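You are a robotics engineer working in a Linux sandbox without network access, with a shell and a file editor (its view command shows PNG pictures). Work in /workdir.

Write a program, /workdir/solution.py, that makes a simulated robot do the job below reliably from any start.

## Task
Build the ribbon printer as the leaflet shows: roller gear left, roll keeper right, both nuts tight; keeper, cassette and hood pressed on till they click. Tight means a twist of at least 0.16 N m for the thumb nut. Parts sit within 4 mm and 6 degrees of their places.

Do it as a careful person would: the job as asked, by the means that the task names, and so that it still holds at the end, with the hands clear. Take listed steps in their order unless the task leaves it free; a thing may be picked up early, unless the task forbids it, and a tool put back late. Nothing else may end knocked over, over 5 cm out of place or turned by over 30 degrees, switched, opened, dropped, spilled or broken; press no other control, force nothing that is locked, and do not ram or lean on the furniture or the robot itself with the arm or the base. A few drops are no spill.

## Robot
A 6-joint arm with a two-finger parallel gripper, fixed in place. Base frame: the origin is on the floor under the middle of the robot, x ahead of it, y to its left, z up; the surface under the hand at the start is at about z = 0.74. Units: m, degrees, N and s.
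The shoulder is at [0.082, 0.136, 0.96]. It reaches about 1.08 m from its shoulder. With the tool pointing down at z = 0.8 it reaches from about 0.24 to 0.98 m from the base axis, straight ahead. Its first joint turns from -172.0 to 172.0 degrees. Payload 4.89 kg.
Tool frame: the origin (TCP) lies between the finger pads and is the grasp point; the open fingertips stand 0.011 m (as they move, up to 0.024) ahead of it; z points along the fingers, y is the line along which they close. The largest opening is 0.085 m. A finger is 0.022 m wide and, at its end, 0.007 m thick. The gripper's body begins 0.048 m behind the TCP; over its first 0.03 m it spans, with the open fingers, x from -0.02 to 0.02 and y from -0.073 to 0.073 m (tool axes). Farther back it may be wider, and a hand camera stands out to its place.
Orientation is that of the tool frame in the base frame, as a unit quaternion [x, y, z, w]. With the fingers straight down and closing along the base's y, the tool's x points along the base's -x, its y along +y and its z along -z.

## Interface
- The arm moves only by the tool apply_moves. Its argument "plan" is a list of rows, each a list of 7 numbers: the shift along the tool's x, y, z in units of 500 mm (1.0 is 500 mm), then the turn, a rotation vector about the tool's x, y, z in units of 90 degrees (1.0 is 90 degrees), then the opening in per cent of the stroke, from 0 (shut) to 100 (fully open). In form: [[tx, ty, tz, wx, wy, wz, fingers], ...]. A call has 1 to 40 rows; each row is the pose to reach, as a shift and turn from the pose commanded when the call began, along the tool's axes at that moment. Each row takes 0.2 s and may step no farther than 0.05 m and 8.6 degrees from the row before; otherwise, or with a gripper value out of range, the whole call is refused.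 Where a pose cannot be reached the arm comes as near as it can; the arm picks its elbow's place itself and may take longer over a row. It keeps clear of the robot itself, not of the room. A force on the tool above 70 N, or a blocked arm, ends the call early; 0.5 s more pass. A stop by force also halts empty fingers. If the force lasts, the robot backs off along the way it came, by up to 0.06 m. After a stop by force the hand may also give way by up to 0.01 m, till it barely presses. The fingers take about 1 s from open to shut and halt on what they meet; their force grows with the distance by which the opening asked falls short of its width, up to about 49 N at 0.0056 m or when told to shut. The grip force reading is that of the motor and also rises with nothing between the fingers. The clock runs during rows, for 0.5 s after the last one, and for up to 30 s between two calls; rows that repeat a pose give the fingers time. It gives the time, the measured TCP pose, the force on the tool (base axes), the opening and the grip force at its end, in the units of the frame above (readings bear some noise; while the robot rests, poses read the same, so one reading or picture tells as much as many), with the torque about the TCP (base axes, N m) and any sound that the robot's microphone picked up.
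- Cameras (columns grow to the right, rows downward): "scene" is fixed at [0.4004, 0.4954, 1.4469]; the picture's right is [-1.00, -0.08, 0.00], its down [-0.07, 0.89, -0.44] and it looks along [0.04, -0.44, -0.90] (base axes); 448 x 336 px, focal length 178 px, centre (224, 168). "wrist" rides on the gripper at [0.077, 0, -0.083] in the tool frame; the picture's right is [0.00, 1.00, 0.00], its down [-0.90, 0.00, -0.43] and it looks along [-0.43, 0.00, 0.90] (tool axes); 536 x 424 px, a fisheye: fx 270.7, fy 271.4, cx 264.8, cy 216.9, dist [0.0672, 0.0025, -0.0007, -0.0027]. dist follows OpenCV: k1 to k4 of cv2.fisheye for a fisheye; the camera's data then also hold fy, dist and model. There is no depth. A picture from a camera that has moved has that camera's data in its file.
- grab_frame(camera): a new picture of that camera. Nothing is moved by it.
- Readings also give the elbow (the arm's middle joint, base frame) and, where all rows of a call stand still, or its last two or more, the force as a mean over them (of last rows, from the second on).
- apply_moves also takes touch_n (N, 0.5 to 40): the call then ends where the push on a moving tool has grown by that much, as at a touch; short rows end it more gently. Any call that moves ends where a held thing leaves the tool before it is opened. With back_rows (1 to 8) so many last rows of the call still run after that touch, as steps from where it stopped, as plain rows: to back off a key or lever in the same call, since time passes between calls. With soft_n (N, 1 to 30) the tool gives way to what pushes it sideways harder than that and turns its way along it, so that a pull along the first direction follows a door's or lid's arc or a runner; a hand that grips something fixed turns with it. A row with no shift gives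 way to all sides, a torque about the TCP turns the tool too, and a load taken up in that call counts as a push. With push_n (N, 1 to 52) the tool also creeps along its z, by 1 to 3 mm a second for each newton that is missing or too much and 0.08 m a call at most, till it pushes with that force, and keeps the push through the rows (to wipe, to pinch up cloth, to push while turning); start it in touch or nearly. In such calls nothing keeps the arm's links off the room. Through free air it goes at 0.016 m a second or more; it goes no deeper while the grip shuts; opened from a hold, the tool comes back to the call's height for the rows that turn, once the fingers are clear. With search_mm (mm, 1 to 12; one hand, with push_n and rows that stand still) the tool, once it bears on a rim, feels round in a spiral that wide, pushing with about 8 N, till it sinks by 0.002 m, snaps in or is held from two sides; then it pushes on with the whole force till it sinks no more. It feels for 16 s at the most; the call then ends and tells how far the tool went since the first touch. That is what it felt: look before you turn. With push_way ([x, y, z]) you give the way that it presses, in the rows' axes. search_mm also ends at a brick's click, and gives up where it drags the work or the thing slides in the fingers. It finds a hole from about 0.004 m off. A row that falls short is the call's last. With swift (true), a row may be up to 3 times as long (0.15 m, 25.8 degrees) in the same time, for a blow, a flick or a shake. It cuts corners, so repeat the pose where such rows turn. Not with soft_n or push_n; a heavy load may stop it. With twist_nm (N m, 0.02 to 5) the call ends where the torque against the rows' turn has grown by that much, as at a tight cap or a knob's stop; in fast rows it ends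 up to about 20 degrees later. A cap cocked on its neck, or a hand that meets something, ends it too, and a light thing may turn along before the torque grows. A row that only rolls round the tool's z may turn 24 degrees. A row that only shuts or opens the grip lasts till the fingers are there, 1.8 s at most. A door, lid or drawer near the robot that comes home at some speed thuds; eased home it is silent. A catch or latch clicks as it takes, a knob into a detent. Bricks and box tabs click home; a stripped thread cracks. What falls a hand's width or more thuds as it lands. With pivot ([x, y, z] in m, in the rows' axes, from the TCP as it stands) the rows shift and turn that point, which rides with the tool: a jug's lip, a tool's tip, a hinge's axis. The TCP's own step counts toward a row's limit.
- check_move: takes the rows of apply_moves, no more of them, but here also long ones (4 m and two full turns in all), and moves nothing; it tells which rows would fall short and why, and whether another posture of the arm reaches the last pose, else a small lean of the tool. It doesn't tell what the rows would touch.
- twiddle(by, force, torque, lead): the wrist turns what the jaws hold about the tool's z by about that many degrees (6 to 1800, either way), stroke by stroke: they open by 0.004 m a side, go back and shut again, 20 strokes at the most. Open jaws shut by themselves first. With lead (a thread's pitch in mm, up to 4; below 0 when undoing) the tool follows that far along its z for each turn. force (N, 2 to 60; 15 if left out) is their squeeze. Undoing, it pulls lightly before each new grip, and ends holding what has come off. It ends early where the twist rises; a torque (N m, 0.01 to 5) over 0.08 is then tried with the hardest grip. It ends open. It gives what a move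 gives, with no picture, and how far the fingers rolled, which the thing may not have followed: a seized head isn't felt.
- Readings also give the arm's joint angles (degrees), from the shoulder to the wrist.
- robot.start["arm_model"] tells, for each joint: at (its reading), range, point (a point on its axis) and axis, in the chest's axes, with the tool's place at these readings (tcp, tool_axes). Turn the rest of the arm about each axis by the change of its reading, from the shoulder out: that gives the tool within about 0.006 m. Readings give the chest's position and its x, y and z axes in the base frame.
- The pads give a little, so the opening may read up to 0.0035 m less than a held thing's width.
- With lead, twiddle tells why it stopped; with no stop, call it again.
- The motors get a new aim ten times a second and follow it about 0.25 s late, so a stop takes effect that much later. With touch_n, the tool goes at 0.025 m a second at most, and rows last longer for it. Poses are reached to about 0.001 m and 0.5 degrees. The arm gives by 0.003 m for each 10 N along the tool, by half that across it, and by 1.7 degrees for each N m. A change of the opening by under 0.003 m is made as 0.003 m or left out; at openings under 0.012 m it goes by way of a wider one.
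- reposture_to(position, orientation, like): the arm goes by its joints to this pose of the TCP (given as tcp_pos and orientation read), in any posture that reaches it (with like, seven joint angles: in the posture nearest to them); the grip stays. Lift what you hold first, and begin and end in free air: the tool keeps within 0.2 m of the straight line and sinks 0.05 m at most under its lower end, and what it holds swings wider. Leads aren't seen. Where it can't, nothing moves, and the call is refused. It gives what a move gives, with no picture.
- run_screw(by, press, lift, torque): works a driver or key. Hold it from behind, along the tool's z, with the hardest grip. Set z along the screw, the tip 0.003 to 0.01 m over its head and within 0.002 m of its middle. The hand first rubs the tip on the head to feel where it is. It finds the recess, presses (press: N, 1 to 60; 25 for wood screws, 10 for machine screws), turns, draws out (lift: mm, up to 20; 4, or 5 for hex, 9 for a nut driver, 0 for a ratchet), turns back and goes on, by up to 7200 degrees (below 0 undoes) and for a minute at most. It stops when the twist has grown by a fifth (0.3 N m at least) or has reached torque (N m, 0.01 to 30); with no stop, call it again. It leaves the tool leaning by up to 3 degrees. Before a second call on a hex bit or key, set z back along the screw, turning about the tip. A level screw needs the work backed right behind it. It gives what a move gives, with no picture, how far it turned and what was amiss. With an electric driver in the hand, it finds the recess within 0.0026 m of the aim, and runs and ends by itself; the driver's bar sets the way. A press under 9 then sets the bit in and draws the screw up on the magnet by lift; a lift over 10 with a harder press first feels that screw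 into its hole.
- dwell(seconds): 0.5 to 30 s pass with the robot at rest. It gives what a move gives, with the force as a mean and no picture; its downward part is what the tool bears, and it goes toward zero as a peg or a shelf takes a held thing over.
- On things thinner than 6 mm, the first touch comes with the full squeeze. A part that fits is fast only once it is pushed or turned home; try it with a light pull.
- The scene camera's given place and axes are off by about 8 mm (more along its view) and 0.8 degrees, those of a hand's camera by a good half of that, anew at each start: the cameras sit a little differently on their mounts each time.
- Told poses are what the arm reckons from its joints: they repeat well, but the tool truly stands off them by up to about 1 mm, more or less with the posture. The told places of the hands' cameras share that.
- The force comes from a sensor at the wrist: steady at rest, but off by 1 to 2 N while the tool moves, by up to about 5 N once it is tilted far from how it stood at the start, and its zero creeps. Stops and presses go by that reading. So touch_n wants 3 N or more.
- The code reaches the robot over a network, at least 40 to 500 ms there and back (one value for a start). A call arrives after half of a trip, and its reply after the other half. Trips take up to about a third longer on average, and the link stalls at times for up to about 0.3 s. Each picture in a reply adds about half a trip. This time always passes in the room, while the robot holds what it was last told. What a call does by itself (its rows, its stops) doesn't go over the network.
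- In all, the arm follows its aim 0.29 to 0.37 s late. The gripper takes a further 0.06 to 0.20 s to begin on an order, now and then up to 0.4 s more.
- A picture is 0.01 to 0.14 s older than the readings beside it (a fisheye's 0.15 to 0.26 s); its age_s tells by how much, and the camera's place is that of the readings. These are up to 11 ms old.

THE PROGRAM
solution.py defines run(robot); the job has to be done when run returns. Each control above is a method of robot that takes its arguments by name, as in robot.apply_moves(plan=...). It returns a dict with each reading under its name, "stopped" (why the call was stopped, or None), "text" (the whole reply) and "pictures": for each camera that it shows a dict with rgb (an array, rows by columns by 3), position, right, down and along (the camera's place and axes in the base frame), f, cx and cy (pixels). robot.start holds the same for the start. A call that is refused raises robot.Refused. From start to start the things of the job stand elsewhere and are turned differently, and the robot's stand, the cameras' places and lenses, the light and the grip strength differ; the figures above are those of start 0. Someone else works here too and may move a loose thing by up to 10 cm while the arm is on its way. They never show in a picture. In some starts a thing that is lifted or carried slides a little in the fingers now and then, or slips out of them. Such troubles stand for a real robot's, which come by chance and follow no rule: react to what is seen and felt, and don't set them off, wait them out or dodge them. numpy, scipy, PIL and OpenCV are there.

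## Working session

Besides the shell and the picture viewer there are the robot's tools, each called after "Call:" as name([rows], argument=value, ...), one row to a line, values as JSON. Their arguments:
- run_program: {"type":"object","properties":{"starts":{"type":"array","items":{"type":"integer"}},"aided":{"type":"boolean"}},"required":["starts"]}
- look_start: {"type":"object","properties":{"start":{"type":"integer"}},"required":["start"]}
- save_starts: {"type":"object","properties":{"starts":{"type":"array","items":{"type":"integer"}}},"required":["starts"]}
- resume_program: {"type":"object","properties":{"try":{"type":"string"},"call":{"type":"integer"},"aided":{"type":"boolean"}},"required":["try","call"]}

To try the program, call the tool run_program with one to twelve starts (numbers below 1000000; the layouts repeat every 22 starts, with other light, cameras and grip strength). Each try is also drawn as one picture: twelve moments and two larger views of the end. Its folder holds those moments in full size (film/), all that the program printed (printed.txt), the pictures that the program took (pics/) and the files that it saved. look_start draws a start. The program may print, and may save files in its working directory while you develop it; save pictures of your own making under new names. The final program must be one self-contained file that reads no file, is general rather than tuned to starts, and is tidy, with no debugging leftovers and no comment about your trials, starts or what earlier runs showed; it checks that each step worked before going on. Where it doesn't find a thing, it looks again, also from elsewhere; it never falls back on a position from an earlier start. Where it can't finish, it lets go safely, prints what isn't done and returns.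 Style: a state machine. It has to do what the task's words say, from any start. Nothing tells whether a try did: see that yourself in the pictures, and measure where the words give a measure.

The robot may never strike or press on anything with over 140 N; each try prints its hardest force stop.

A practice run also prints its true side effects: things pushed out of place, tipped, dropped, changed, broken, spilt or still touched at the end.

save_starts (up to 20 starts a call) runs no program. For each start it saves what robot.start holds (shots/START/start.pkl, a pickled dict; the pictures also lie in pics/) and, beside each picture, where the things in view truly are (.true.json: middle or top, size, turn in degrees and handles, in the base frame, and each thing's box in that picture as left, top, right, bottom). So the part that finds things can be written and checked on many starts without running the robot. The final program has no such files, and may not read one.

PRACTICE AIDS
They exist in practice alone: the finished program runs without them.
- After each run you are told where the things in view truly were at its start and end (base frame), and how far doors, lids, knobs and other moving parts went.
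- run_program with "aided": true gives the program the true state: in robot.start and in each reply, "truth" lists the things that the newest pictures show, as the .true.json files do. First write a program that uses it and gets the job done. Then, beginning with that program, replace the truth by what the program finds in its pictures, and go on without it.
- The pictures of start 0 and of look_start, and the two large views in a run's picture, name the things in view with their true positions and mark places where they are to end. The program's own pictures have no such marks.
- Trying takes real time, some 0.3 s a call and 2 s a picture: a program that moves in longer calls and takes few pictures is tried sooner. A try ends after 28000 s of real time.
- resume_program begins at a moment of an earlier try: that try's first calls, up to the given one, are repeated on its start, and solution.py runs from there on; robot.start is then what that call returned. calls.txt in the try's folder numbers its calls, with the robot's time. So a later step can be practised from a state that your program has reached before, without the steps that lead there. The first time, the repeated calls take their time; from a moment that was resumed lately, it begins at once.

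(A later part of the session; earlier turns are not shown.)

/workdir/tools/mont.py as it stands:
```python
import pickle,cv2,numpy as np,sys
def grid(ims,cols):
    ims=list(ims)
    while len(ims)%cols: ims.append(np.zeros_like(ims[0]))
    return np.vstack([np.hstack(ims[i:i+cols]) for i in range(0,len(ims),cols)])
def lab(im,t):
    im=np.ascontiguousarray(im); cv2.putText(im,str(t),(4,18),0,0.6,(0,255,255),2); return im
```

```bash
cd /workdir; cat dev/g_arm.py dev/h_scene.py dev/i_plan.py dev/j_jobs.py
```

```text
# ---------------------------------------------------------------- moving

FULL_OPENING = 0.085


class Trouble(Exception):
    """A step did not go as planned."""


class Arm:
    """The robot's controls, in the frame in which the hand camera's places are told."""

    def __init__(self, robot):
        self.robot = robot
        self.model = Kinematics(robot.start)
        self.lens = Lens(robot.start["pictures"]["wrist"])
        self.offset = np.zeros(3)
        self.heard = []
        self._read(robot.start)
        self.asked = min(self.opening, FULL_OPENING)

    def _read(self, reply):
        self.tool = pose(Rotation.from_quat(reply["orientation"]).as_matrix(), reply["tcp_pos"] + self.offset)
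        self.joints = np.array(reply["joint angles"])[self.model.used]
        self.opening = reply["gripper_width"]
        self.force = np.array(reply["ft_force"])
        self.stopped = reply.get("stopped")
        self.text = reply.get("text", "")
        if reply.get("sound"):
            self.heard.append(str(reply["sound"]))

    def call(self, control, **arguments):
        try:
            self._read(getattr(self.robot, control)(**arguments))
        except self.robot.Refused as refusal:
            raise Trouble(f"{control} was refused: {refusal}") from refusal

    def follow(self, poses, **options):
        """Runs through these tool poses; tells whether it came to the end of them."""
        grip = float(np.clip(100 * self.asked / FULL_OPENING, 0, 100))
        for first in range(0, len(poses), 40):
            steps = [inverse(self.tool) @ T for T in poses[first:first + 40]]
            rows = [[*(D[:3, 3] / 0.5).tolist(), *(np.degrees(rotvec_of(D[:3, :3])) / 90).tolist(), grip] for D in steps]
            self.call("apply_moves", plan=rows, **options)
            if self.stopped:
                return False
        return True

    def line(self, goal, step=0.02, hold=0, **options):
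        return self.follow(straight(self.tool, goal, step) + [goal] * hold, **options)

    def shift(self, offset, step=0.02, hold=0, **options):
        return self.line(shifted(self.tool, offset), step, hold, **options)

    def grip(self, opening):
        self.asked = float(np.clip(opening, 0, FULL_OPENING))
        self.follow([self.tool])

    def look(self):
        view = View(self.lens, self.robot.grab_frame(camera="wrist")["pictures"]["wrist"], self.opening)
        self.offset = self.offset + view.tool[:3, 3] - self.tool[:3, 3]
        self.tool = view.tool
        return view


def straight(start, goal, step, angle=6.0):
    """Poses along the straight way from one pose to another, without the first."""
    way, twist = goal[:3, 3] - start[:3, 3], rotvec_of(start[:3, :3].T @ goal[:3, :3])
    n = max(1, math.ceil(np.linalg.norm(way) / step), math.ceil(math.degrees(np.linalg.norm(twist)) / angle))
    return [pose(start[:3, :3] @ rotation(twist * k / n), start[:3, 3] + way * k / n) for k in range(1, n + 1)]


def swing(model, start, goal, step, angle=7.0):
    """Poses along the way on which all joints turn evenly, without the first; None if an end is out of reach."""
    a, b = model.joints(start), model.joints(goal)
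    if a is None or b is None:
        return None
    errors = [T[:3, 3] - model.links(q)[0][:3, 3] for T, q in ((start, a), (goal, b))]

    def at(share):
        return shifted(model.links(a + (b - a) * share)[0], errors[0] + (errors[1] - errors[0]) * share)

    coarse = [at(share) for share in np.linspace(0, 1, 9)]
    rows = max(max(np.linalg.norm((B - A)[:3, 3]) / step, apart(A, B)[1] / angle) for A, B in zip(coarse, coarse[1:]))
    n = max(1, math.ceil(8 * rows))
    return [at(k / n) for k in range(1, n)] + [goal]


def apart(A, B):
    """The distance and the angle between two poses."""
    return np.linalg.norm((B - A)[:3, 3]), math.degrees(np.linalg.norm(rotvec_of(A[:3, :3].T @ B[:3, :3])))


def backed(tool, distance):
    return shifted(tool, -distance * tool[:3, 2])


def lean_of(tool):
    return angle_between(tool[:3, 2], -UP)


# ---------------------------------------------------------------- the table and what stands on it

def kind_of(name):
    return name.split()[0]


def shape_of(name):
    return SHAPES[kind_of(name)]


@functools.lru_cache(maxsize=None)
def hand_points(opening_mm):
    """Points on the hand, and how much room each of them wants."""
    pieces = hand_shape(opening_mm).pieces
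    tip = fingertip(opening_mm * MM)
    fingers = Solid(*[p for p in pieces if p[2][2] > tip / MM - 50]).skin(6 * MM)
    points = np.vstack([fingers, Solid(*[p for p in pieces if p[2][2] <= tip / MM - 50]).skin(13 * MM)])
    return points, np.interp(tip - points[:, 2], (0.03, 0.05, 0.09), (0, 2 * MM, 6 * MM))


@functools.lru_cache(maxsize=None)
def skin_of(kind):
    return SHAPES[kind].skin(8 * MM)


class Scene:
    """Where things are, and how much room they leave."""

    CELL, SPAN, CLUTTER_HEIGHT, BACKDROP = 0.005, 1.25, 0.032, 0.06

    def __init__(self, model, table):
        self.model, self.table = model, table
        self.poses, self.bases = {}, {}
        self.grid = plan_grid(model.base * (1, 1, 0), self.SPAN, self.CELL)
        self.bare = np.zeros(self.grid.shape[:2], bool)
        self.seen = np.zeros(self.grid.shape[:2], bool)
        self.to_clutter = np.ones(self.grid.shape[:2])

    def middle(self, name):
        return apply(self.poses[name], shape_of(name).centre)

    def put(self, name, T):
        """Notes a thing's pose; what is fitted to it moves along."""
        for rider in [rider for rider, base in self.bases.items() if base == name]:
            self.put(rider, T @ inverse(self.poses[name]) @ self.poses[rider])
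        self.poses[name] = T

    def remove(self, name):
        self.poses.pop(name, None)
        self.bases.pop(name, None)

    def blockers(self, *skip):
        return [(shape_of(name), T) for name, T in self.poses.items() if name not in skip + ("leaflet",)]

    def chart(self, views):
        """Notes where these pictures show bare table, and where something unknown lies."""
        for view in views:
            ground = self.grid + UP * self.table
            pixels = view.project(ground)
            shown = view.shows(pixels) & (np.linalg.norm(ground - view.eye, axis=2) < 2.3 * (view.eye[2] - self.table))
            shown[shown] = unhidden(view, ground[shown], self.blockers())
            self.bare |= shown & (view.sample("wood", pixels) > 0.3)
            self.seen |= shown
        unknown = ndimage.binary_opening(self.seen & ~self.bare, np.ones((3, 3)))
        self.to_clutter = ndimage.distance_transform_edt(~unknown) * self.CELL

    def cells(self, points):
        index = np.rint((points[:, :2] - self.grid[0, 0, :2]) / self.CELL).astype(int)
        return tuple(np.clip(index, 0, len(self.grid) - 1).T)

    def gaps(self, points, skip=(), cap=0.1):
        """The distance of each point from the nearest known thing, up to the cap."""
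        gaps = np.full(len(points), cap)
        for name, T in self.poses.items():
            if name in skip:
                continue
            shape, local = shape_of(name), apply(inverse(T), points)
            if name == "leaflet":
                beside = np.minimum(np.abs(local[:, 0]) - shape.high[0] - 5 * MM, local[:, 2] + self.BACKDROP)
                gaps = np.minimum(gaps, np.max([local[:, 2], local[:, 1] - shape.high[1], beside], axis=0) - 3 * MM)
                continue
            near = (np.abs(local - shape.centre) < shape.high - shape.centre + cap).all(axis=1)
            if near.any():
                gaps[near] = np.minimum(gaps[near], shape.distance(local[near]))
        return gaps

    def room(self, tool, opening, skip=(), load=None):
        """The room to spare round the arm, the hand and its load at this tool pose (below 0: too little)."""
        joints = self.model.joints(tool)
        if joints is None:
            return -1.0
        points, wanted = hand_points(2 * round(opening / MM / 2))
        points = apply(tool, points)
        height = points[:, 2] - self.table
        over_clutter = np.maximum(self.to_clutter[self.cells(points)], height - self.CLUTTER_HEIGHT)
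        ground = np.where(wanted > 0, np.minimum(height, over_clutter), 1.0)
        spare = [(np.minimum(self.gaps(points, skip, 0.03), ground) - wanted).min(), 4 * height.min()]
        elbow, first, second = self.model.links(joints)[1][2:5]
        third = backed(tool, self.model.hand)[:3, 3]
        arm = np.array([first, second, third, (first + second) / 2, (second + third) / 2, third + 0.05 * tool[:3, 2],
                        *[first + (elbow - first) * k / 6 for k in range(1, 4)]])
        bulk = np.r_[[0.07] * 3, [0.052] * 6]
        spare.append((np.minimum(self.gaps(arm, skip), arm[:, 2] - self.table - 0.01) - bulk).min())
        if load is not None:
            points = apply(tool, load)
            spare += [self.gaps(points, skip, 0.03).min(), points[:, 2].min() - self.table]
        return min(spare)

    def open_spots(self, size, near, skip=()):
        """Bare places within easy reach with this much room all round, the nearest first."""
        bare = ndimage.binary_closing(self.bare, np.ones((3, 3)))
        roomy = (ndimage.distance_transform_edt(bare) * self.CELL > size)[::4, ::4]
        spots = self.grid[::4, ::4][roomy] + UP * self.table
        radius = np.linalg.norm((spots - self.model.base)[:, :2], axis=1)
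        spots = spots[(radius > 0.42) & (radius < 0.82)]
        spots = spots[self.gaps(spots + UP * 0.01, skip, 0.2) > size]
        chosen = []
        for spot in spots[np.argsort(np.linalg.norm((spots - near)[:, :2], axis=1))]:
            if all(np.linalg.norm(spot - other) > 0.07 for other in chosen):
                chosen.append(spot)
        return chosen

    def route(self, start, goal, opening, load=None, skip=(), step=0.04):
        """Tool poses that lead up, across and down to the goal, as low as there is room for."""
        ends = min(self.room(T, opening, skip, load) for T in (start, goal))
        for height in np.r_[0, np.arange(0.06, 0.4, 0.02)] + self.table:
            ups = [self._raised(T, height) for T in (start, goal)]
            across = None if ups[0] is None or ups[1] is None else swing(self.model, *ups, step)
            if across is None:
                continue
            wanted = 0.012 if apart(*ups)[0] > 0.03 else min(0.012, ends - 1 * MM)
            rise = straight(start, ups[0], step / 2) if apart(start, ups[0])[0] > 1 * MM else []
            sink = straight(ups[1], goal, step / 2) if apart(goal, ups[1])[0] > 1 * MM else []
            between = [T for A, B in zip([ups[0]] + across, across) for T in straight(A, B, 0.02)]
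            if all(self.room(T, opening, skip, load) > wanted for T in between) \
                    and all(self.room(T, opening, skip, load) > min(ends, 0.004) - 1 * MM for T in rise + sink):
                return rise + across + sink
        return None

    def _raised(self, tool, height):
        """The pose lifted to this height, and drawn in if that would be out of reach."""
        lift = max(0.0, height - tool[2, 3])
        inward = unit((self.model.base - tool[:3, 3]) * (1, 1, 0))
        for share in (0, 0.15, 0.4, 0.8):
            raised = shifted(tool, lift * (UP + share * inward))
            if lift == 0 or self.model.margin(raised) > 0:
                return raised
        return None


# ---------------------------------------------------------------- choosing grasps

class Hold:
    """A way to take a part. The fingers close across its z axis; all sizes are in millimetres.

    The pads bear at the given height on that axis and reach past it by the depth, but not under the floor.
    Slants are angles between the tool and the axis, sides are the turns round it at which the width holds."""

    def __init__(self, width, height, depth, floor=None, slants=(0, 12, 24, 36), sides=range(0, 360, 15)):
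        self.width, self.height, self.depth, self.floor, self.sides = width * MM, height, depth, floor, sides
        self.slants = sorted({sign * slant for slant in slants for sign in (-1, 1)}, key=abs)

    def tool(self, slant, side):
        """The tool's pose in the part's frame."""
        R = turn(UP, side) @ turn(vec(0, 1, 0), slant) @ tool_down(180)
        depth = self.depth
        if self.floor is not None:
            corner = 11 * abs(math.sin(math.radians(slant)))
            depth = min(depth, (self.height - self.floor - corner) / math.cos(math.radians(slant)))
        return pose(R, UP * self.height * MM + R[:, 2] * (depth * MM - fingertip(self.width)))


HOLDS = {
    "roller": [Hold(17.8, 0, 8, slants=(90, 78, 102, 66, 114))],
    "head": [Hold(35.7, 6.5, 9, 1.5, sides=(0, 180))],
    "nut": [Hold(23, 10, 9, 3)],
    "cassette": [Hold(31.5, 23, 9, 12, sides=(0, 180)), Hold(55, 23, 9, 12, sides=(90, 270))],
    "spindle": [Hold(24, 56, 8, slants=(0, 20, 35, 45, 52, 58, 65, 75, 90, 107))],
    "roll": [Hold(54, 37, 11)],
    "keeper": [Hold(22, 9.5, 9, 4.3)],
    "reel": [Hold(54, 52, 10, slants=(45, 52, 60, 68))],
    "hood": [Hold(14, 43, 9, 36.5, sides=(0, 180)), Hold(48, 43, 9, 36.5, sides=(90, 270))],
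}
HALF_TURN_ALIKE = ("cassette", "hood")
APPROACH = 0.05
Move = collections.namedtuple("Move", "cost hold pick opening place goal")


def is_round(name):
    return shape_of(name).round.all()


def squared(T):
    """The same round part, turned about its axis so that its y axis is level."""
    level = np.cross(UP, T[:3, 2])
    return pose(tool_axes(T[:3, 2], level), T[:3, 3]) if np.linalg.norm(level) > 0.2 else T


def nearest_alike(name, goal, T):
    """Of the poses that put the part at the goal, the one that is nearest to its pose T."""
    if is_round(name):
        axis = np.cross(T[:3, 2], goal[:3, 2])
        return pose(turn(axis, angle_between(T[:3, 2], goal[:3, 2])) @ T[:3, :3], goal[:3, 3])
    turns = (0, 180) if kind_of(name) in HALF_TURN_ALIKE else (0,)
    return min((goal @ pose(turn(UP, t)) for t in turns), key=lambda G: apart(G, T)[1])


class Planner:
    """Picks a grasp that leaves room both where a part is taken and where it is put."""

    def __init__(self, scene):
        self.scene, self.model = scene, scene.model

    def price(self, name, tool, opening, ways):
        """What a tool pose costs, given the ways on which the hand comes and goes; None if it won't do."""
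        poses = [tool] + [shifted(tool, way) for way in ways]
        if lean_of(tool) > 70 or min(self.model.margin(T) for T in poses) < 5:
            return None
        room = 1.0
        for T in poses:
            room = min(room, self.scene.room(T, opening, (name,)))
            if room < 1 * MM:
                return None
        roll = abs(self.model.joints(tool)[5])
        return lean_of(tool) / 12 + max(0.0, 3 - room / (2 * MM)) + roll / 150 + max(0.0, roll - 140) / 10

    def picks(self, name, T, hold, slant):
        found = {}
        for side in hold.sides:
            tool = T @ hold.tool(slant, side)
            for extra, play in enumerate((0.024, 0.014, 0.008)):
                cost = self.price(name, tool, hold.width + play, [-APPROACH * tool[:3, 2], 0.03 * UP])
                if cost is not None:
                    found[side] = cost + extra + 6 * abs(tool[2, 1]), tool, hold.width + play
                    break
        return found

    def places(self, name, goal, rise, hold, slant):
        found = {}
        for side in hold.sides:
            tool = goal @ hold.tool(slant, side)
            cost = self.price(name, tool, hold.width + 0.008, [-0.03 * tool[:3, 2], rise * UP])
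            if cost is not None:
                found[side] = cost + 6 * abs(tool[2, 1]), tool
        return found

    def move(self, name, T, goal, rise, slants=None, known=None):
        """The cheapest way to take the part from T to the goal in one grasp, or None."""
        best, known = None, {} if known is None else known
        if is_round(name):
            T, goal = squared(T), squared(goal)
        for number, hold in enumerate(HOLDS[kind_of(name)]):
            for slant in hold.slants if slants is None else slants:
                least = min(lean_of(goal @ hold.tool(slant, side)) for side in hold.sides) / 12 + number
                if best is not None and least + 0.5 > best.cost:
                    continue
                if (number, slant) not in known:
                    known[number, slant] = self.picks(name, T, hold, slant)
                picks = known[number, slant]
                places = self.places(name, goal, rise, hold, slant) if picks else {}
                for (a, pick), (b, place) in itertools.product(picks.items(), places.items()):
                    if is_round(name) or a == b or (kind_of(name) in HALF_TURN_ALIKE and abs(a - b) == 180):
                        cost = pick[0] + place[0] + number
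                        if best is None or cost < best.cost:
                            best = Move(cost, hold, pick[1], pick[2], place[1], goal)
        return best

    def stopover(self, name, T, goal, rise, slants=None):
        """A move to a bare spot from which the part can then be taken to the goal, or None."""
        kind, best, known = kind_of(name), None, {}
        rests = {"spindle": stance("spindle", 107), "roller": stance("roller", 90)}.get(kind, stance(kind))
        upright_rod = is_round(name) and rests[2, 2] > 0.99
        for spot in self.scene.open_spots(SHAPES[kind].radius + 0.02, T[:3, 3], (name,))[:6]:
            for yaw in [0] if upright_rod else range(0, 360, 30):
                there = flat_pose(spot, yaw) @ rests
                first = self.move(name, T, there, 0.03, known=known)
                if first is None or (best is not None and first.cost > best.cost):
                    continue
                second = self.move(name, there, goal, rise, slants)
                if second is not None and (best is None or first.cost + second.cost < best.cost):
                    best = first._replace(cost=first.cost + second.cost)
            if best is not None and best.cost < 8:
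                break
        return best

    def viewpoints(self, point, opening, load=None, height=0.115):
        """Tool poses from which the camera sees this point well, the handiest first."""
        out = (point - self.model.base) * (1, 1, 0)
        found = []
        for side in (180, 135, 225, 90, 270, 45, 315):
            for rise, drawn in itertools.product((0, 0.04, 0.1), (0, 0.04, 0.08, 0.14, 0.2)):
                tool = pose(tool_down(bearing(out) + side), point - unit(out) * drawn + UP * (height + rise))
                if self.model.margin(tool) > 5 and self.scene.room(tool, opening, load=load) > 0.012:
                    found.append((drawn * (1 if side == 180 else 3) + rise / 2, side, tool))
                    break
        return [(side, tool) for _, side, tool in sorted(found, key=lambda f: f[0])]


# ---------------------------------------------------------------- the steps of the leaflet

ALONG_X = turn(vec(0, 1, 0), 90)


class Job:
    """A part, what it goes on, its seat there (mm), and how high above the seat it first meets anything."""

    def __init__(self, part, base, seat, entry, axes=None, clicks=False):
        self.part, self.base, self.clicks = part, base, clicks
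        self.seat, self.entry = pose(axes, np.array(seat) * MM), entry * MM


JOBS = [
    Job("spindle", "block", (0, 0, 4), 24),
    Job("roller", "body", (0, -68.85, 31.2), 17, ALONG_X),
    Job("head", "body", (0, -80.2, 45), 23),
    Job("nut 1", "body", (-STUD[0], STUD[1], 56), 12),
    Job("nut 2", "body", (STUD[0], STUD[1], 56), 12),
    Job("cassette", "body", (0, -25.8, 8), 7, clicks=True),
    Job("roll", "spindle", (0, 0, 27), 77),
    Job("keeper", "spindle", (0, 0, 77), 27, clicks=True),
    Job("reel", "body", (-52, 48.2, 43.9), 19, ALONG_X),
    Job("hood", "body", (0, 50.6, 45), 28, clicks=True),
]
```

```bash
cd /workdir; cat dev/k_watch.py dev/l_build.py dev/z_debug.py; cat tools/vis.py tools/lk.py
```

```text
# ---------------------------------------------------------------- keeping track of things

WANTED = {"body": 1, "roller": 1, "head": 1, "nut": 2, "cassette": 1, "spindle": 1, "roll": 1, "keeper": 1,
          "hood": 1, "block": 1}
SURE = 0.45


class Watcher:
    """Moves the hand about the table and keeps the scene up to date from its camera."""

    def __init__(self, robot):
        self.arm = Arm(robot)
        self.scene = Scene(self.arm.model, 0.74)
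        self.planner = Planner(self.scene)
        self.held, self.grasp = None, None

    # Carrying

    @property
    def load(self):
        return None if self.held is None else apply(self.grasp, skin_of(kind_of(self.held)))

    def go(self, goal, opening=None):
        """Travels to a tool pose along a clear way and comes to rest there."""
        arm = self.arm
        widest = max(arm.opening, opening or 0)
        path = self.scene.route(arm.tool, goal, widest, self.load, step=0.04 if self.held is None else 0.03)
        if path is None:
            raise Trouble("no clear way for the hand")
        arm.asked = arm.asked if opening is None else opening
        if not arm.follow(path + [goal] * 3):
            raise Trouble(f"the arm was stopped on its way: {arm.stopped}")

    def look_at(self, point, skip=0, opening=0.07):
        """A picture of this point from above."""
        opening = opening if self.held is None else None
        choices = self.planner.viewpoints(point, opening or self.arm.opening, self.load)
        if not choices:
            raise Trouble("no place to look from")
        self.go(choices[skip % len(choices)][1], opening)
        return self.arm.look()

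    # Seeing

    def hiding(self, view, *skip):
        """All that may hide the named things in this picture."""
        carried = [] if self.held in skip + (None,) else [(shape_of(self.held), view.tool @ self.grasp)]
        return self.scene.blockers(*skip) + carried

    def fit(self, name, views, T, spread=None):
        """A thing's pose near T as these pictures show it, and a score from 0 to 1."""
        shape, blockers = shape_of(name), self.hiding(views[-1], name)
        if spread is None:
            spread = (5, 5, 3, 4, 4, 5) if name == "spindle" and T[2, 2] < 0.98 else (5, 5, 0.7, 0, 0, 4)
        T, support = refine(views, shape, T, spread, blockers=blockers)
        likes = np.array([resemblance(view, shape, T, blockers=blockers, on_wood=False) for view in views])[..., 0]
        return T, support * np.average(likes[:, 0], weights=likes[:, 1] + 1e-6)

    def unclaimed(self, name, found):
        """The sightings that aren't some other known thing, the best first."""
        def claimed(T):
            middle = apply(T, shape_of(name).centre)
            return any(other != name and kind_of(other) == kind_of(name)
                       and np.linalg.norm(self.scene.middle(other) - middle) < 0.018 for other in self.scene.poses)

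        return sorted([(score, T) for score, T in found if not claimed(T)], key=lambda f: -f[0])

    def relocate(self, name, view, within=0.15):
        """Updates where a thing is from this picture; tells whether it was found there."""
        T, score = self.fit(name, [view], self.scene.poses[name])
        if score < SURE:
            found = sightings(view, kind_of(name), self.scene.table, self.scene.middle(name), within,
                              self.hiding(view, name))
            score, T = max([(score, T)] + self.unclaimed(name, found)[:1], key=lambda f: f[0])
        if score > SURE * 0.8:
            self.scene.put(name, T)
        return score > SURE * 0.8

    def examine(self, name, point):
        """Looks closely at a place from two sides; notes the thing if it is there."""
        views, found = [], []
        for skip in (0, 2):
            views.append(self.look_at(point, skip))
            seen = sightings(views[-1], kind_of(name), self.scene.table, point, 0.07, self.hiding(views[-1], name))
            found += self.unclaimed(name, seen)[:2]
            if name != "spindle" and found and found[0][0] > SURE:
                break
        fits = [self.fit(name, views, T) for _, T in found]
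        T, score = max(fits, key=lambda f: f[1], default=(None, 0))
        if score > SURE * 0.8:
            self.scene.put(name, T)
        return score > SURE * 0.8

    def sweep(self, wanted, radius):
        """Pans over the table until it has shown all that is wanted; gives the pictures and the sightings."""
        base, table = self.arm.model.base * (1, 1, 0), self.scene.table
        views, found = [], {kind: [] for kind in wanted}
        first = bearing(self.arm.tool[:3, 3] - base)

        def missing(level):
            return [kind for kind, count in wanted.items() if sum(f[0] > level for f in found[kind]) < count]

        def look(angle):
            self.go(pose(tool_down(angle + 180), base + heading(angle) * radius + UP * (table + 0.33)), FULL_OPENING)
            views.append(self.arm.look())
            for kind in missing(0.6):
                found[kind] = distinct(kind, found[kind] + sightings(views[-1], kind, table))
            return views[-1]

        middle = look(first)
        for way in sorted((1, -1), key=lambda w: -sum(w * wrap(bearing(T[:3, 3] - base) - first) > 0
                                                      for f in found.values() for score, T in f if score > SURE)):
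            view = middle
            for angle in first + way * 22 * np.arange(1, 6):
                ahead = view.project(base + UP * table + np.outer(np.arange(0.45, 1.0, 0.02), heading(angle - way * 8)))
                wooden = (view.sample("wood", ahead[None])[0] > 0.4) & view.shows(ahead)
                if abs(angle) > 140 or wooden.sum() < 3 or (len(views) > 2 and not missing(SURE)):
                    break
                view = look(angle)
        return views, found

    def touch_table(self):
        """Feels for the table's height at a bare spot."""
        arm, scene = self.arm, self.scene
        for spot in scene.open_spots(0.035, scene.middle("body")):
            tool = pose(tool_down(bearing(spot - arm.model.base) + 180), spot + UP * (fingertip(0) + 0.025))
            if scene.room(shifted(tool, -0.02 * UP), 0.03) < 0.004:
                continue
            self.go(tool, 0.0)
            arm.look()
            if arm.shift(-0.05 * UP, 0.003, touch_n=4):
                raise Trouble("the table wasn't felt")
            height = arm.tool[2, 3] - fingertip(0)
            arm.shift(0.04 * UP)
            return height
        return scene.table

    def gauge_grasp(self, view):
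        """Measures how the held part sits in the fingers; tells whether it is still there."""
        shape, T = shape_of(self.held), view.tool @ self.grasp
        axes, pivot = view.tool[:3, :3], apply(view.tool, (0, 0, 0.015))
        near = refine([view], shape, T, (1.0, 1.0, 0.7, 0.7, 1.0, 0.7), axes, pivot, (4, 3, 2, 2))
        far = refine([view], shape, T, (5, 1.0, 5, 1.5, 8, 1.5), axes, pivot, (16, 11, 7, 4, 3, 2))
        T, support = far if far[1] > near[1] + 0.06 else near
        self.grasp = inverse(view.tool) @ T
        return support > 0.4


def distinct(kind, found):
    """The sightings, best first, without the weaker of any two at one place."""
    kept = []
    for score, T in sorted(found, key=lambda f: -f[0]):
        middle = apply(T, SHAPES[kind].centre)
        if all(np.linalg.norm(middle - apply(K, SHAPES[kind].centre)) > max(0.02, SHAPES[kind].radius / 2) for _, K in kept):
            kept.append((score, T))
    return kept


# ---------------------------------------------------------------- the state machine

HOVER = 0.007


class Builder(Watcher):
    """Each state is a method that does its step, checks it and returns the next state."""

    def __init__(self, robot):
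        super().__init__(robot)
        self.todo = list(JOBS)
        self.views, self.found = [], {}
        self.move, self.final = None, False

    @property
    def job(self):
        return self.todo[0]

    @property
    def seat(self):
        return self.scene.poses[self.job.base] @ self.job.seat

    def run(self):
        state = self.survey
        while state is not None:
            try:
                state = state()
            except Trouble as trouble:
                state = self.recover(trouble)

    def survey(self):
        scene = self.scene
        self.views, self.found = self.sweep(WANTED, 0.6)
        leaflet = find_leaflet(self.views, scene.table, self.arm.model.base)
        if leaflet is not None:
            scene.put("leaflet", leaflet)
        for kind, count in WANTED.items():
            for number, (score, T) in enumerate(self.found[kind][:count]):
                if score > 0.3:
                    scene.put(kind if count == 1 else f"{kind} {number + 1}", T)
        scene.chart(self.views)
        return self.calibrate

    def calibrate(self):
        arm, scene = self.arm, self.scene
        rise = self.touch_table() - scene.table
        scene.table += rise
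        scene.poses = {name: shifted(T, rise * UP) for name, T in scene.poses.items()}
        views, middle = [], scene.middle("body")
        choices = dict(self.planner.viewpoints(middle, FULL_OPENING, height=0.1))
        for side in [s for s in (45, 90, 180, 270, 315) if s in choices]:
            if side in (45, 315) or side + (-45 if side == 90 else 45) not in choices or side == 180:
                self.go(choices[side], FULL_OPENING)
                views.append(arm.look())
        scene.put("body", calibrate(arm.lens, views, SHAPES["body"], scene.poses["body"]))
        self.views += views
        for name in [name for name in scene.poses if name not in ("body", "leaflet")]:
            seen = [view for view in self.views if view.shows(view.project(scene.middle(name)))]
            T, score = self.fit(name, seen, scene.poses[name], (6, 6, 0, 0, 0, 5))
            scene.put(name, T)
        scene.chart(views)
        return self.take_stock

    def take_stock(self):
        scene = self.scene
        self.examine("spindle", scene.middle("spindle"))
        roller = scene.poses["roller"]
        scene.put("rest", flat_pose(roller[:3, 3] * (1, 1, 0) + UP * scene.table, bearing(roller[:3, 2])))
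        return self.plan

    def plan(self):
        if not self.todo:
            return self.finish
        job, T = self.job, self.scene.poses[self.job.part]
        slants = [0] if kind_of(job.part) == "nut" else None
        self.move = self.planner.move(job.part, T, self.seat, job.entry + HOVER, slants)
        self.final = self.move is not None
        if self.move is None:
            self.move = self.planner.stopover(job.part, T, self.seat, job.entry + HOVER, slants)
        if self.move is None:
            raise Trouble(f"no grasp for the {job.part}")
        return self.reach

    def reach(self):
        arm, name = self.arm, self.job.part
        before = self.scene.poses[name]
        self.go(backed(self.move.pick, APPROACH), self.move.opening)
        if not self.relocate(name, arm.look()):
            raise Trouble(f"the {name} isn't where it was")
        now = nearest_alike(name, self.scene.poses[name], before)
        self.scene.put(name, now)
        distance, angle = apart(before, now)
        if distance > 0.005 or angle > 6:
            return self.plan
        self.move = self.move._replace(pick=now @ inverse(before) @ self.move.pick)
        return self.take

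    def take(self):
        arm, name, hold = self.arm, self.job.part, self.move.hold
        arm.line(backed(self.move.pick, 0.03), hold=1)
        if not arm.line(self.move.pick, 0.005, hold=2, touch_n=6):
            raise Trouble(f"the fingers met something on the way to the {name}")
        self.relocate(name, arm.look(), 0.02)
        arm.grip(hold.width - 0.008)
        if not -0.005 < arm.opening - hold.width < 0.003:
            raise Trouble(f"the fingers didn't close on the {name}")
        self.held, self.grasp = name, inverse(arm.tool) @ self.scene.poses[name]
        base = self.scene.bases.get(name)
        self.scene.remove(name)
        if not arm.shift(UP * (0.034 if name == "reel" else 0.015), 0.008, hold=2):
            raise Trouble(f"the {name} didn't come up")
        self.gauge_grasp(arm.look())
        return self.carry

    def tool_for(self, goal, like):
        """The tool pose, near the one given, that puts the held part at the goal."""
        return nearest_alike(self.held, goal, like @ self.grasp) @ inverse(self.grasp)

    def carry(self):
        goal, rise = (self.seat, self.job.entry + HOVER) if self.final else (self.move.goal, 0.015)
        self.go(self.tool_for(shifted(goal, rise * UP), self.move.place))
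        return self.align if self.final else self.set_down

    def set_down(self):
        arm = self.arm
        self.gauge_grasp(arm.look())
        arm.line(self.tool_for(shifted(self.move.goal, 0.008 * UP), arm.tool))
        arm.shift(-0.014 * UP, 0.003, touch_n=4)
        self.let_go()
        return self.plan

    def let_go(self, play=0.008):
        arm = self.arm
        self.scene.put(self.held, arm.tool @ self.grasp)
        self.held = None
        arm.grip(self.move.hold.width + play)
        arm.line(backed(arm.tool, 0.035), 0.012, hold=2)

    def align(self):
        arm, job = self.arm, self.job
        for _ in range(4):
            view = arm.look()
            if not self.gauge_grasp(view):
                raise Trouble(f"the {job.part} doesn't show in the fingers")
            if not self.relocate(job.base, view):
                raise Trouble(f"the {job.base} isn't where it was")
            goal = self.tool_for(shifted(self.seat, (job.entry + HOVER) * UP), arm.tool)
            distance, angle = apart(goal, arm.tool)
            if np.linalg.norm((goal - arm.tool)[:2, 3]) < 0.3 * MM and distance < 2 * MM and angle < 0.3:
                break
            arm.line(goal, 0.01, hold=3)
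        return self.insert

    def above_seat(self):
        return (self.arm.tool @ self.grasp)[2, 3] - self.seat[2, 3]

    def insert(self):
        arm, job = self.arm, self.job
        arm.line(self.tool_for(shifted(self.seat, -2 * MM * UP), arm.tool), 0.003, touch_n=5)
        return self.tighten if kind_of(job.part) == "nut" else self.press if job.clicks else self.release

    def tighten(self):
        arm = self.arm
        for _ in range(4):
            arm.call("twiddle", by=1080, force=15, torque=0.24, lead=1.0)
            if "twist" in arm.text:
                break
        return self.release

    def press(self):
        arm = self.arm
        arm.follow([arm.tool] * 10, push_n=48, push_way=(arm.tool[:3, :3].T @ -UP).tolist())
        arm.follow([arm.tool] * 5, push_n=2, push_way=(arm.tool[:3, :3].T @ -UP).tolist())
        return self.release

    def release(self):
        self.let_go()
        return self.verify

    def verify(self):
        job, scene = self.job, self.scene
        view = self.arm.look()
        self.relocate(job.base, view)
        T, score = self.fit(job.part, [view], nearest_alike(job.part, self.seat, scene.poses[job.part]), (2, 2, 3, 2, 2, 2))
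        scene.put(job.part, nearest_alike(job.part, self.seat, T))
        scene.bases[job.part] = job.base
        if job.part == "keeper":
            scene.put("reel", scene.poses["spindle"])
            for name in ("spindle", "roll", "keeper"):
                scene.remove(name)
        self.todo.pop(0)
        return self.plan

    def recover(self, trouble):
        print(trouble)
        return None

    def finish(self):
        self.look_at(self.scene.middle("body"))
        return None


def run(robot):
    Builder(robot).run()


# ======== debug layer (development only)
import os, time, pickle, traceback
np.set_printoptions(suppress=True, linewidth=200)
_LOG = open("log.txt", "w"); os.makedirs("looks", exist_ok=True)
_D = dict(n=0, t=0.0, b=None, view=None, raw=[], truth={}, calls=0)
def log(*a): print(*a, file=_LOG, flush=True)
def _r(v, k=1): return "[" + " ".join(f"{x:.{k}f}" for x in np.ravel(v)) + "]"
def _rel(A, B):
    D = inverse(A) @ B; return _r(D[:3, 3] * 1000, 2) + _r(np.degrees(rotvec_of(D[:3, :3])), 1)
def _flush():
    v, b = _D["view"], _D["b"]
    if v is None or b is None: return
    _D["view"] = None
    im = cv2.resize(np.clip(255 * (np.maximum(v.rgb, 0) / 255.) ** 0.8, 0, 255).astype(np.uint8)[..., ::-1], None, fx=2, fy=2, interpolation=cv2.INTER_CUBIC)
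    items = [(n, T, (0, 0, 255)) for n, T in b.scene.poses.items()] + ([(b.held, v.tool @ b.grasp, (0, 255, 255))] if b.held else [])
    for n, T, c in items:
        sh = shape_of(n); eye = apply(inverse(T), v.eye)
        if np.linalg.norm(eye - sh.centre) > 0.7: continue
        P = apply(T, sh.edges(eye, max(1 * MM, min(sh.radius / 8, np.linalg.norm(eye - sh.centre) / 50)))[0]); P = P[unhidden(v, P, b.hiding(v, n))]
        for u in (v.project(P) + 0.5) * 2 - 0.5: cv2.circle(im, (int(u[0] * 16), int(u[1] * 16)), 10, c, -1, cv2.LINE_AA, 4)
    cv2.imwrite(f"looks/{_D['n']:03d}.jpg", im, [1, 88])
_call = Arm.call
def call(self, control, **kw):
    _flush(); T0 = self.tool; h = len(self.heard); _call(self, control, **kw); _D["calls"] += 1
    o = {k: (v if not isinstance(v, list) else _r(v, 2)) for k, v in kw.items() if k != "plan"}; rep = _D["rep"]
    log(f"   {rep['t']:.0f}s", control[:5], len(kw.get("plan", [])), o or "", "d", _r((self.tool - T0)[:3, 3] * 1000), f"z{(self.tool[2, 3] - 0.74) * 1000:.1f} q6 {self.joints[5]:.0f}", "F", _r(self.force), "M", _r(rep["wrist_torque"], 2), f"w{self.opening * 1000:.1f}/{rep['gripper_force']:.0f}",
        (self.stopped or "")[:150], self.heard[h:] or "", {k: v for k, v in rep.items() if k not in _KEYS} or "", self.text[:400] if control != "apply_moves" or "search_mm" in kw else "")
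Arm.call = call
_KEYS = {"stopped", "text", "t", "tcp_pos", "orientation", "ft_force", "wrist_torque", "gripper_width", "gripper_force", "joint angles", "elbow", "chest position", "chest axes", "pictures", "truth", "sound"}
_read = Arm._read
def read(self, reply): _D["rep"] = reply; _read(self, reply)
Arm._read = read
class _Spy:
    def __init__(s, robot): s.r = robot
    def __getattr__(s, k): return getattr(s.r, k)
    def grab_frame(s, **kw):
        o = s.r.grab_frame(**kw); _D["pic"] = o["pictures"]["wrist"]; _D["truth"] = o.get("truth") or []; return o
_look = Arm.look
def look(self):
    _flush(); v = _look(self); _D["n"] += 1; _D["view"] = v; b = _D["b"]; p = dict(_D["pic"]); p["rgb"] = cv2.imencode(".png", p["rgb"])[1]
    pickle.dump(dict(pic=p, w=self.opening, fix=self.lens.fix, poses=dict(b.scene.poses), held=b.held, grasp=b.grasp, table=b.scene.table, truth=_D["truth"]), open(f"looks/{_D['n']:03d}.pkl", "wb"))
    log("   look", _D["n"]); return v
Arm.look = look
_fit = Watcher.fit
def fit(self, name, views, T, *a, **k):
    F, s = _fit(self, name, views, T, *a, **k); log(f"     fit {name} {s:.2f}", _rel(T, F)); return F, s
Watcher.fit = fit
_gauge = Watcher.gauge_grasp
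def gauge(self, view):
    G = self.grasp; ok = _gauge(self, view); D = self.grasp @ inverse(G)
    log(f"     grasp {ok}", _r((apply(self.grasp, shape_of(self.held).centre) - apply(G, shape_of(self.held).centre)) * 1000, 2), _r(np.degrees(rotvec_of(D[:3, :3])))); return ok
Watcher.gauge_grasp = gauge
_TN = {'printer body': 'body', 'platen roller': 'roller', 'print head': 'head', 'thumb nut': 'nut', 'ribbon cassette': 'cassette', 'spindle block': 'block', 'roll spindle': 'spindle', 'blank label roll': 'roll', 'roll keeper': 'keeper', 'roll hood': 'hood'}
def _truth(kinds):
    out = []; body = [t for t in _D["truth"] if t["name"] == "printer body"]
    for t in _D["truth"]:
        if _TN.get(t["name"]) in kinds:
            c = np.array(t["centre"]); y = t["yaw"]
            if body and np.linalg.norm(c - body[0]["centre"]) < 0.12: c = apply(inverse(flat_pose(np.array(body[0]["centre"]) - UP * 0.034, body[0]["yaw"])), c); y = wrap(y - body[0]["yaw"])
            out.append(f"{_TN[t['name']]} {_r(c * 1000, 0)} yaw {y:.0f} tilt {t['tilt']}")
    return "; ".join(out)
def _wrap(name):
    f = getattr(Builder, name)
    def g(self, *a):
        _D["b"] = self; t0 = time.process_time(); job = self.todo[0] if self.todo else None
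        log(f"{name} {job.part if job else ''}", *a)
        r = f(self, *a); _flush()
        if name in ("insert", "press", "tighten") and self.held: log(f"     above seat {self.above_seat() * 1000:.1f}")
        if name == "plan" and self.move and self.todo: log(f"     cost {self.move.cost:.1f} lean {lean_of(self.move.pick):.0f}/{lean_of(self.move.place):.0f} open {self.move.opening * 1000:.0f} final {self.final}")
        if name == "calibrate": log("     table", round(self.scene.table, 4), "seat", _r(self.arm.lens.seat[:3, 3] * 1000))
        if name == "survey": log("     ", {k: [round(float(s), 2) for s, _ in v[:3]] for k, v in self.found.items()})
        if name == "verify" and _D["truth"]: log("     TRUTH", _truth((kind_of(job.part),) if job.part != "reel" else ("spindle", "roll", "keeper")))
        if time.process_time() - t0 > 4: log(f"     cpu {time.process_time() - t0:.0f}")
        return r
    g.__name__ = name; setattr(Builder, name, g)
for _n, _f in list(vars(Builder).items()):
    if callable(_f) and _n in STATES: _wrap(_n)
def run(robot):
    b = Builder(_Spy(robot)); _D["b"] = b
    if ONLY: b.todo = [j for j in b.todo if j.part in ONLY]
    try: b.run()
    except Exception: log(traceback.format_exc()); print("CRASH", traceback.format_exc()[-300:])
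    _flush(); log("END", _D["rep"]["t"], "left", [j.part for j in b.todo], _truth(set(_TN.values())))
import sys,time,pickle; sys.path.insert(0,'/workdir/tools')
import glob as _g
exec(''.join(open(f).read() for f in sorted(_g.glob('/workdir/dev/[a-j]_*.py')))+open('/workdir/tools/truthpose.py').read())
from data import *; from mont import *
def setup(s,fix=True):
    S,th=load(s); st=pickle.load(open(f'/workdir/shots/{s}/start.pkl','rb'))
    lens=Lens(st['pictures']['wrist'])
    if fix: lens.correct(pickle.load(open(f'/workdir/out/fix{s}.pkl','rb')))
    return S,th,lens,[View(lens,x['pic'],x['w']) for x in S]
def draw(v,items,k=2,mask=False,crop=None):
    im=np.clip(255*(np.maximum(v.rgb,0)/255.)**0.8,0,255).astype(np.uint8)[...,::-1].copy()
    if mask: im[~v.lens.clear_pixels(v.opening),0]=160
    im=cv2.resize(im,None,fx=k,fy=k,interpolation=cv2.INTER_CUBIC)
    for sh,T,*c in items:
        eye=apply(inverse(T),v.eye); P=sh.edges(eye,max(1*MM,min(sh.radius/8,np.linalg.norm(eye)/70)))[0]
        for u in (v.project(apply(T,P))+0.5)*k-0.5: cv2.circle(im,(int(u[0]*16),int(u[1]*16)),10,c[0] if c else (0,0,255),-1,cv2.LINE_AA,4)
    if crop: im=im[crop[2]*k:crop[3]*k,crop[0]*k:crop[1]*k]
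    return im
np.set_printoptions(suppress=True,linewidth=200)
import sys,glob; sys.path.insert(0,'/workdir/tools')
from mont import *
# lk.py RUN n1,n2,.. [crop x0,x1,y0,y1 in px] [cols] [scale]
d=glob.glob(f'/workdir/runs/{sys.argv[1]}')[-1]; c=[int(x)*2 for x in sys.argv[3].split(',')] if len(sys.argv)>3 and sys.argv[3]!='-' else [0,1072,0,848]
k=float(sys.argv[5]) if len(sys.argv)>5 else 1
ims=[lab(cv2.resize(cv2.imread(f'{d}/looks/{int(n):03d}.jpg')[c[2]:c[3],c[0]:c[1]],None,fx=k,fy=k,interpolation=cv2.INTER_AREA if k<1 else cv2.INTER_CUBIC),n) for n in sys.argv[2].split(',')]
cv2.imwrite('/workdir/out/a.png',grid(ims,int(sys.argv[4]) if len(sys.argv)>4 else min(2,len(ims))))
```

```bash
cd /workdir; cat runs/011_start9/log.txt | cut -c1-260; cat tools/truthpose.py tools/data.py; ls runs runs/011_start9
```

```text
survey spindle
   2s apply 7  d [59.8 26.6 26.4] z330.0 q6 -13 F [-0.1 0.0 -0.6] M [0.00 -0.03 0.00] w85.3/0   {'mean force': [-0.04, 0.15, -0.34], "joints allow a turn about the tool's z of": [180.0, -160.0]} 
   look 1
   22s apply 9  d [52.2 -224.0 0.3] z330.3 q6 -13 F [-1.2 0.9 -0.1] M [-0.13 -0.18 -0.01] w85.3/0   {'mean force': [-1.15, 0.35, 0.04], "joints allow a turn about the tool's z of": [180.0, -160.0]} 
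   look 2
   42s apply 9  d [-36.0 -226.1 -0.2] z329.9 q6 -13 F [0.1 0.9 0.0] M [-0.13 0.02 -0.01] w85.3/0   {'mean force': [-0.22, 0.28, 0.09], "joints allow a turn about the tool's z of": [180.0, -160.0]} 
   look 3
   53s apply 9  d [-117.1 -196.3 1.1] z331.0 q6 -13 F [-0.4 0.6 0.7] M [-0.09 -0.05 0.01] w85.3/0   {'mean force': [-0.75, 0.14, 0.42], "joints allow a turn about the tool's z of": [180.0, -160.0]} 
   look 4
   61s apply 9  d [-182.6 -138.5 -0.9] z330.3 q6 -13 F [0.1 0.6 0.5] M [-0.08 0.02 -0.01] w85.3/0   {'mean force': [-0.46, 0.45, 0.46], "joints allow a turn about the tool's z of": [180.0, -160.0]} 
   look 5
      {'body': [0.7, 0.22, 0.21], 'roller': [0.69, 0.19, 0.14], 'head': [0.62, 0.22, 0.13], 'nut': [0.67, 0.64, 0.21], 'cassette': [0.68], 'spindle': [0.64, 0.23, 0.22], 'roll': [0.7, 0.21, 0.16], 'keeper': [0.78], 'hood': [0.73, 0.29, 0.23], 'block': [0.27, 0
     cpu 53
calibrate spindle
   71s apply 20  d [406.3 125.2 -282.1] z47.9 q6 -10 F [0.4 0.7 0.2] M [-0.11 0.07 -0.01] w0.0/34   {'mean force': [0.44, 0.44, 0.04], "joints allow a turn about the tool's z of": [180.0, -160.0]} 
   look 6
   74s apply 17 {'touch_n': 4} d [0.0 0.0 -24.6] z23.6 q6 -10 F [0.1 0.3 1.0] M [-0.06 -0.03 0.02] w0.0/35 stopped in row 11: the force on the tool changed by as much as was asked; the commanded pose now lies on the row's line, as far along as the tool got  {"
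   76s apply 3  d [0.0 0.3 39.7] z63.3 q6 -10 F [-0.6 0.6 -0.5] M [-0.09 -0.09 0.00] w0.0/35   {"joints allow a turn about the tool's z of": [180.0, -160.0]} 
   81s apply 22  d [46.2 111.8 71.4] z134.7 q6 125 F [-0.1 0.7 0.4] M [-0.09 -0.04 -0.01] w85.0/0   {'mean force': [-0.36, 0.41, 0.3], "joints allow a turn about the tool's z of": [50.0, -300.0]} 
   look 7
   87s apply 23  d [0.5 0.2 -0.4] z134.1 q6 -10 F [-0.6 0.1 0.3] M [-0.01 -0.09 0.00] w85.3/0   {'mean force': [-0.41, 0.17, 0.15], "joints allow a turn about the tool's z of": [180.0, -160.0]} 
   look 8
   93s apply 23  d [0.7 0.2 0.1] z134.4 q6 -145 F [0.1 0.2 0.1] M [-0.02 0.00 0.00] w85.3/0   {'mean force': [0.05, 0.21, 0.24], "joints allow a turn about the tool's z of": [320.0, -30.0]} 
   look 9
     fit roller 0.40 [-5.87 0.00 -0.05][0.0 -0.6 -0.0]
     fit head 0.40 [0.68 -3.21 0.00][0.0 0.0 -0.5]
     fit nut 1 0.30 [-0.59 7.05 0.00][0.0 0.0 -1.3]
     fit nut 2 0.27 [-5.74 4.95 0.00][0.0 0.0 1.2]
     fit cassette 0.52 [8.16 -5.23 0.00][0.0 0.0 -0.5]
     fit spindle 0.62 [-8.46 1.60 -0.02][-0.0 0.0 2.7]
     fit roll 0.76 [-11.45 5.54 0.00][0.0 0.0 0.0]
     fit keeper 0.65 [-8.08 0.93 0.00][0.0 0.0 -1.2]
     fit hood 0.52 [0.05 8.03 0.00][0.0 0.0 0.7]
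     table 0.7395 seat [76.7 -3.7 -75.8]
take_stock spindle
   101s apply 22  d [-64.0 114.4 32.9] z167.5 q6 -11 F [-0.5 -0.1 0.3] M [0.02 -0.08 0.00] w69.8/0   {'mean force': [-0.65, 0.13, -0.08], "joints allow a turn about the tool's z of": [180.0, -160.0]} 
   look 10
   107s apply 10  d [-0.1 0.0 -0.2] z167.1 q6 -56 F [-0.8 0.5 0.3] M [-0.05 -0.11 0.01] w69.8/0   {'mean force': [-0.71, 0.61, 0.23], "joints allow a turn about the tool's z of": [230.0, -110.0]} 
   look 11
     fit spindle 0.82 [0.04 0.01 -0.01][-0.0 -0.0 -0.0]
     fit spindle 0.13 [1.14 -0.23 1.46][3.0 0.0 6.6]
     fit spindle 0.81 [-0.04 0.00 -0.05][-0.0 -0.0 -0.0]
     fit spindle 0.14 [1.14 0.53 3.08][-7.3 -3.9 -0.6]
     cpu 8
plan spindle
Traceback (most recent call last):
  File "solution.py", line 1645, in run
    try: b.run()
         ~~~~~^^
  File "solution.py", line 1383, in run
    state = state()
  File "solution.py", line 1631, in g
    r = f(self, *a); _flush()
  File "solution.py", line 1432, in plan
    self.move = self.planner.move(job.part, T, self.seat, job.entry + HOVER, slants)
                                               ^^^^^^^^^
  File "solution.py", line 1377, in seat
    return self.scene.poses[self.job.base] @ self.job.seat
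           ~~~~~~~~~~~~~~~~^^^^^^^^^^^^^^^
KeyError: 'block'

END 106.9 left ['spindle', 'roller', 'head', 'nut 1', 'nut 2', 'cassette', 'roll', 'keeper', 'reel', 'hood'] body [-0 0 34] yaw 0 tilt 0; spindle [715 -187 792] yaw 8 tilt 0; roll [837 4 764] yaw -86 tilt 0; roller [627 -92 759] yaw -100 tilt 9; head [549 -244
NAMES={'printer body':'body','platen roller':'roller','roller rest':'rest','print head':'head','thumb nut':'nut','ribbon cassette':'cassette','spindle block':'block','roll spindle':'spindle','blank label roll':'roll','roll keeper':'keeper','roll hood':'hood'}
ZX_=np.array([[0,0,1],[1,0,0],[0,1,0.]])
def truth_pose(t):
    n=NAMES.get(t['name']); c=np.array(t['centre'])
    if n is None: return None,None
    if n=='roller': return n,pose(turn(UP,t['yaw'])@ZX_,c)
    if n=='spindle' and t['tilt']>5: return n,None
    return n,flat_pose(c-UP*t['size'][2]/2,t['yaw'])
import pickle,glob,re
def load(s):
    f=sorted(glob.glob(f'/workdir/runs/0[01][09]_start{s}/shots.pkl'))[-1]
    S=pickle.load(open(f,'rb')); return S[:-1],S[-1]['things']
STARTS=[0,2,3,5,7,8,9,13,14,15,18]
runs:
002_start1
004_start13
005_start1
006_start1
007_start22
009_start0
010_start13
010_start14
010_start15
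010_start18
010_start2
010_start3
010_start5
010_start7
010_start8
010_start9
011_start9

runs/011_start9:
calls.txt
film
film.png
log.txt
looks
pics
printed.txt
solution.py
```

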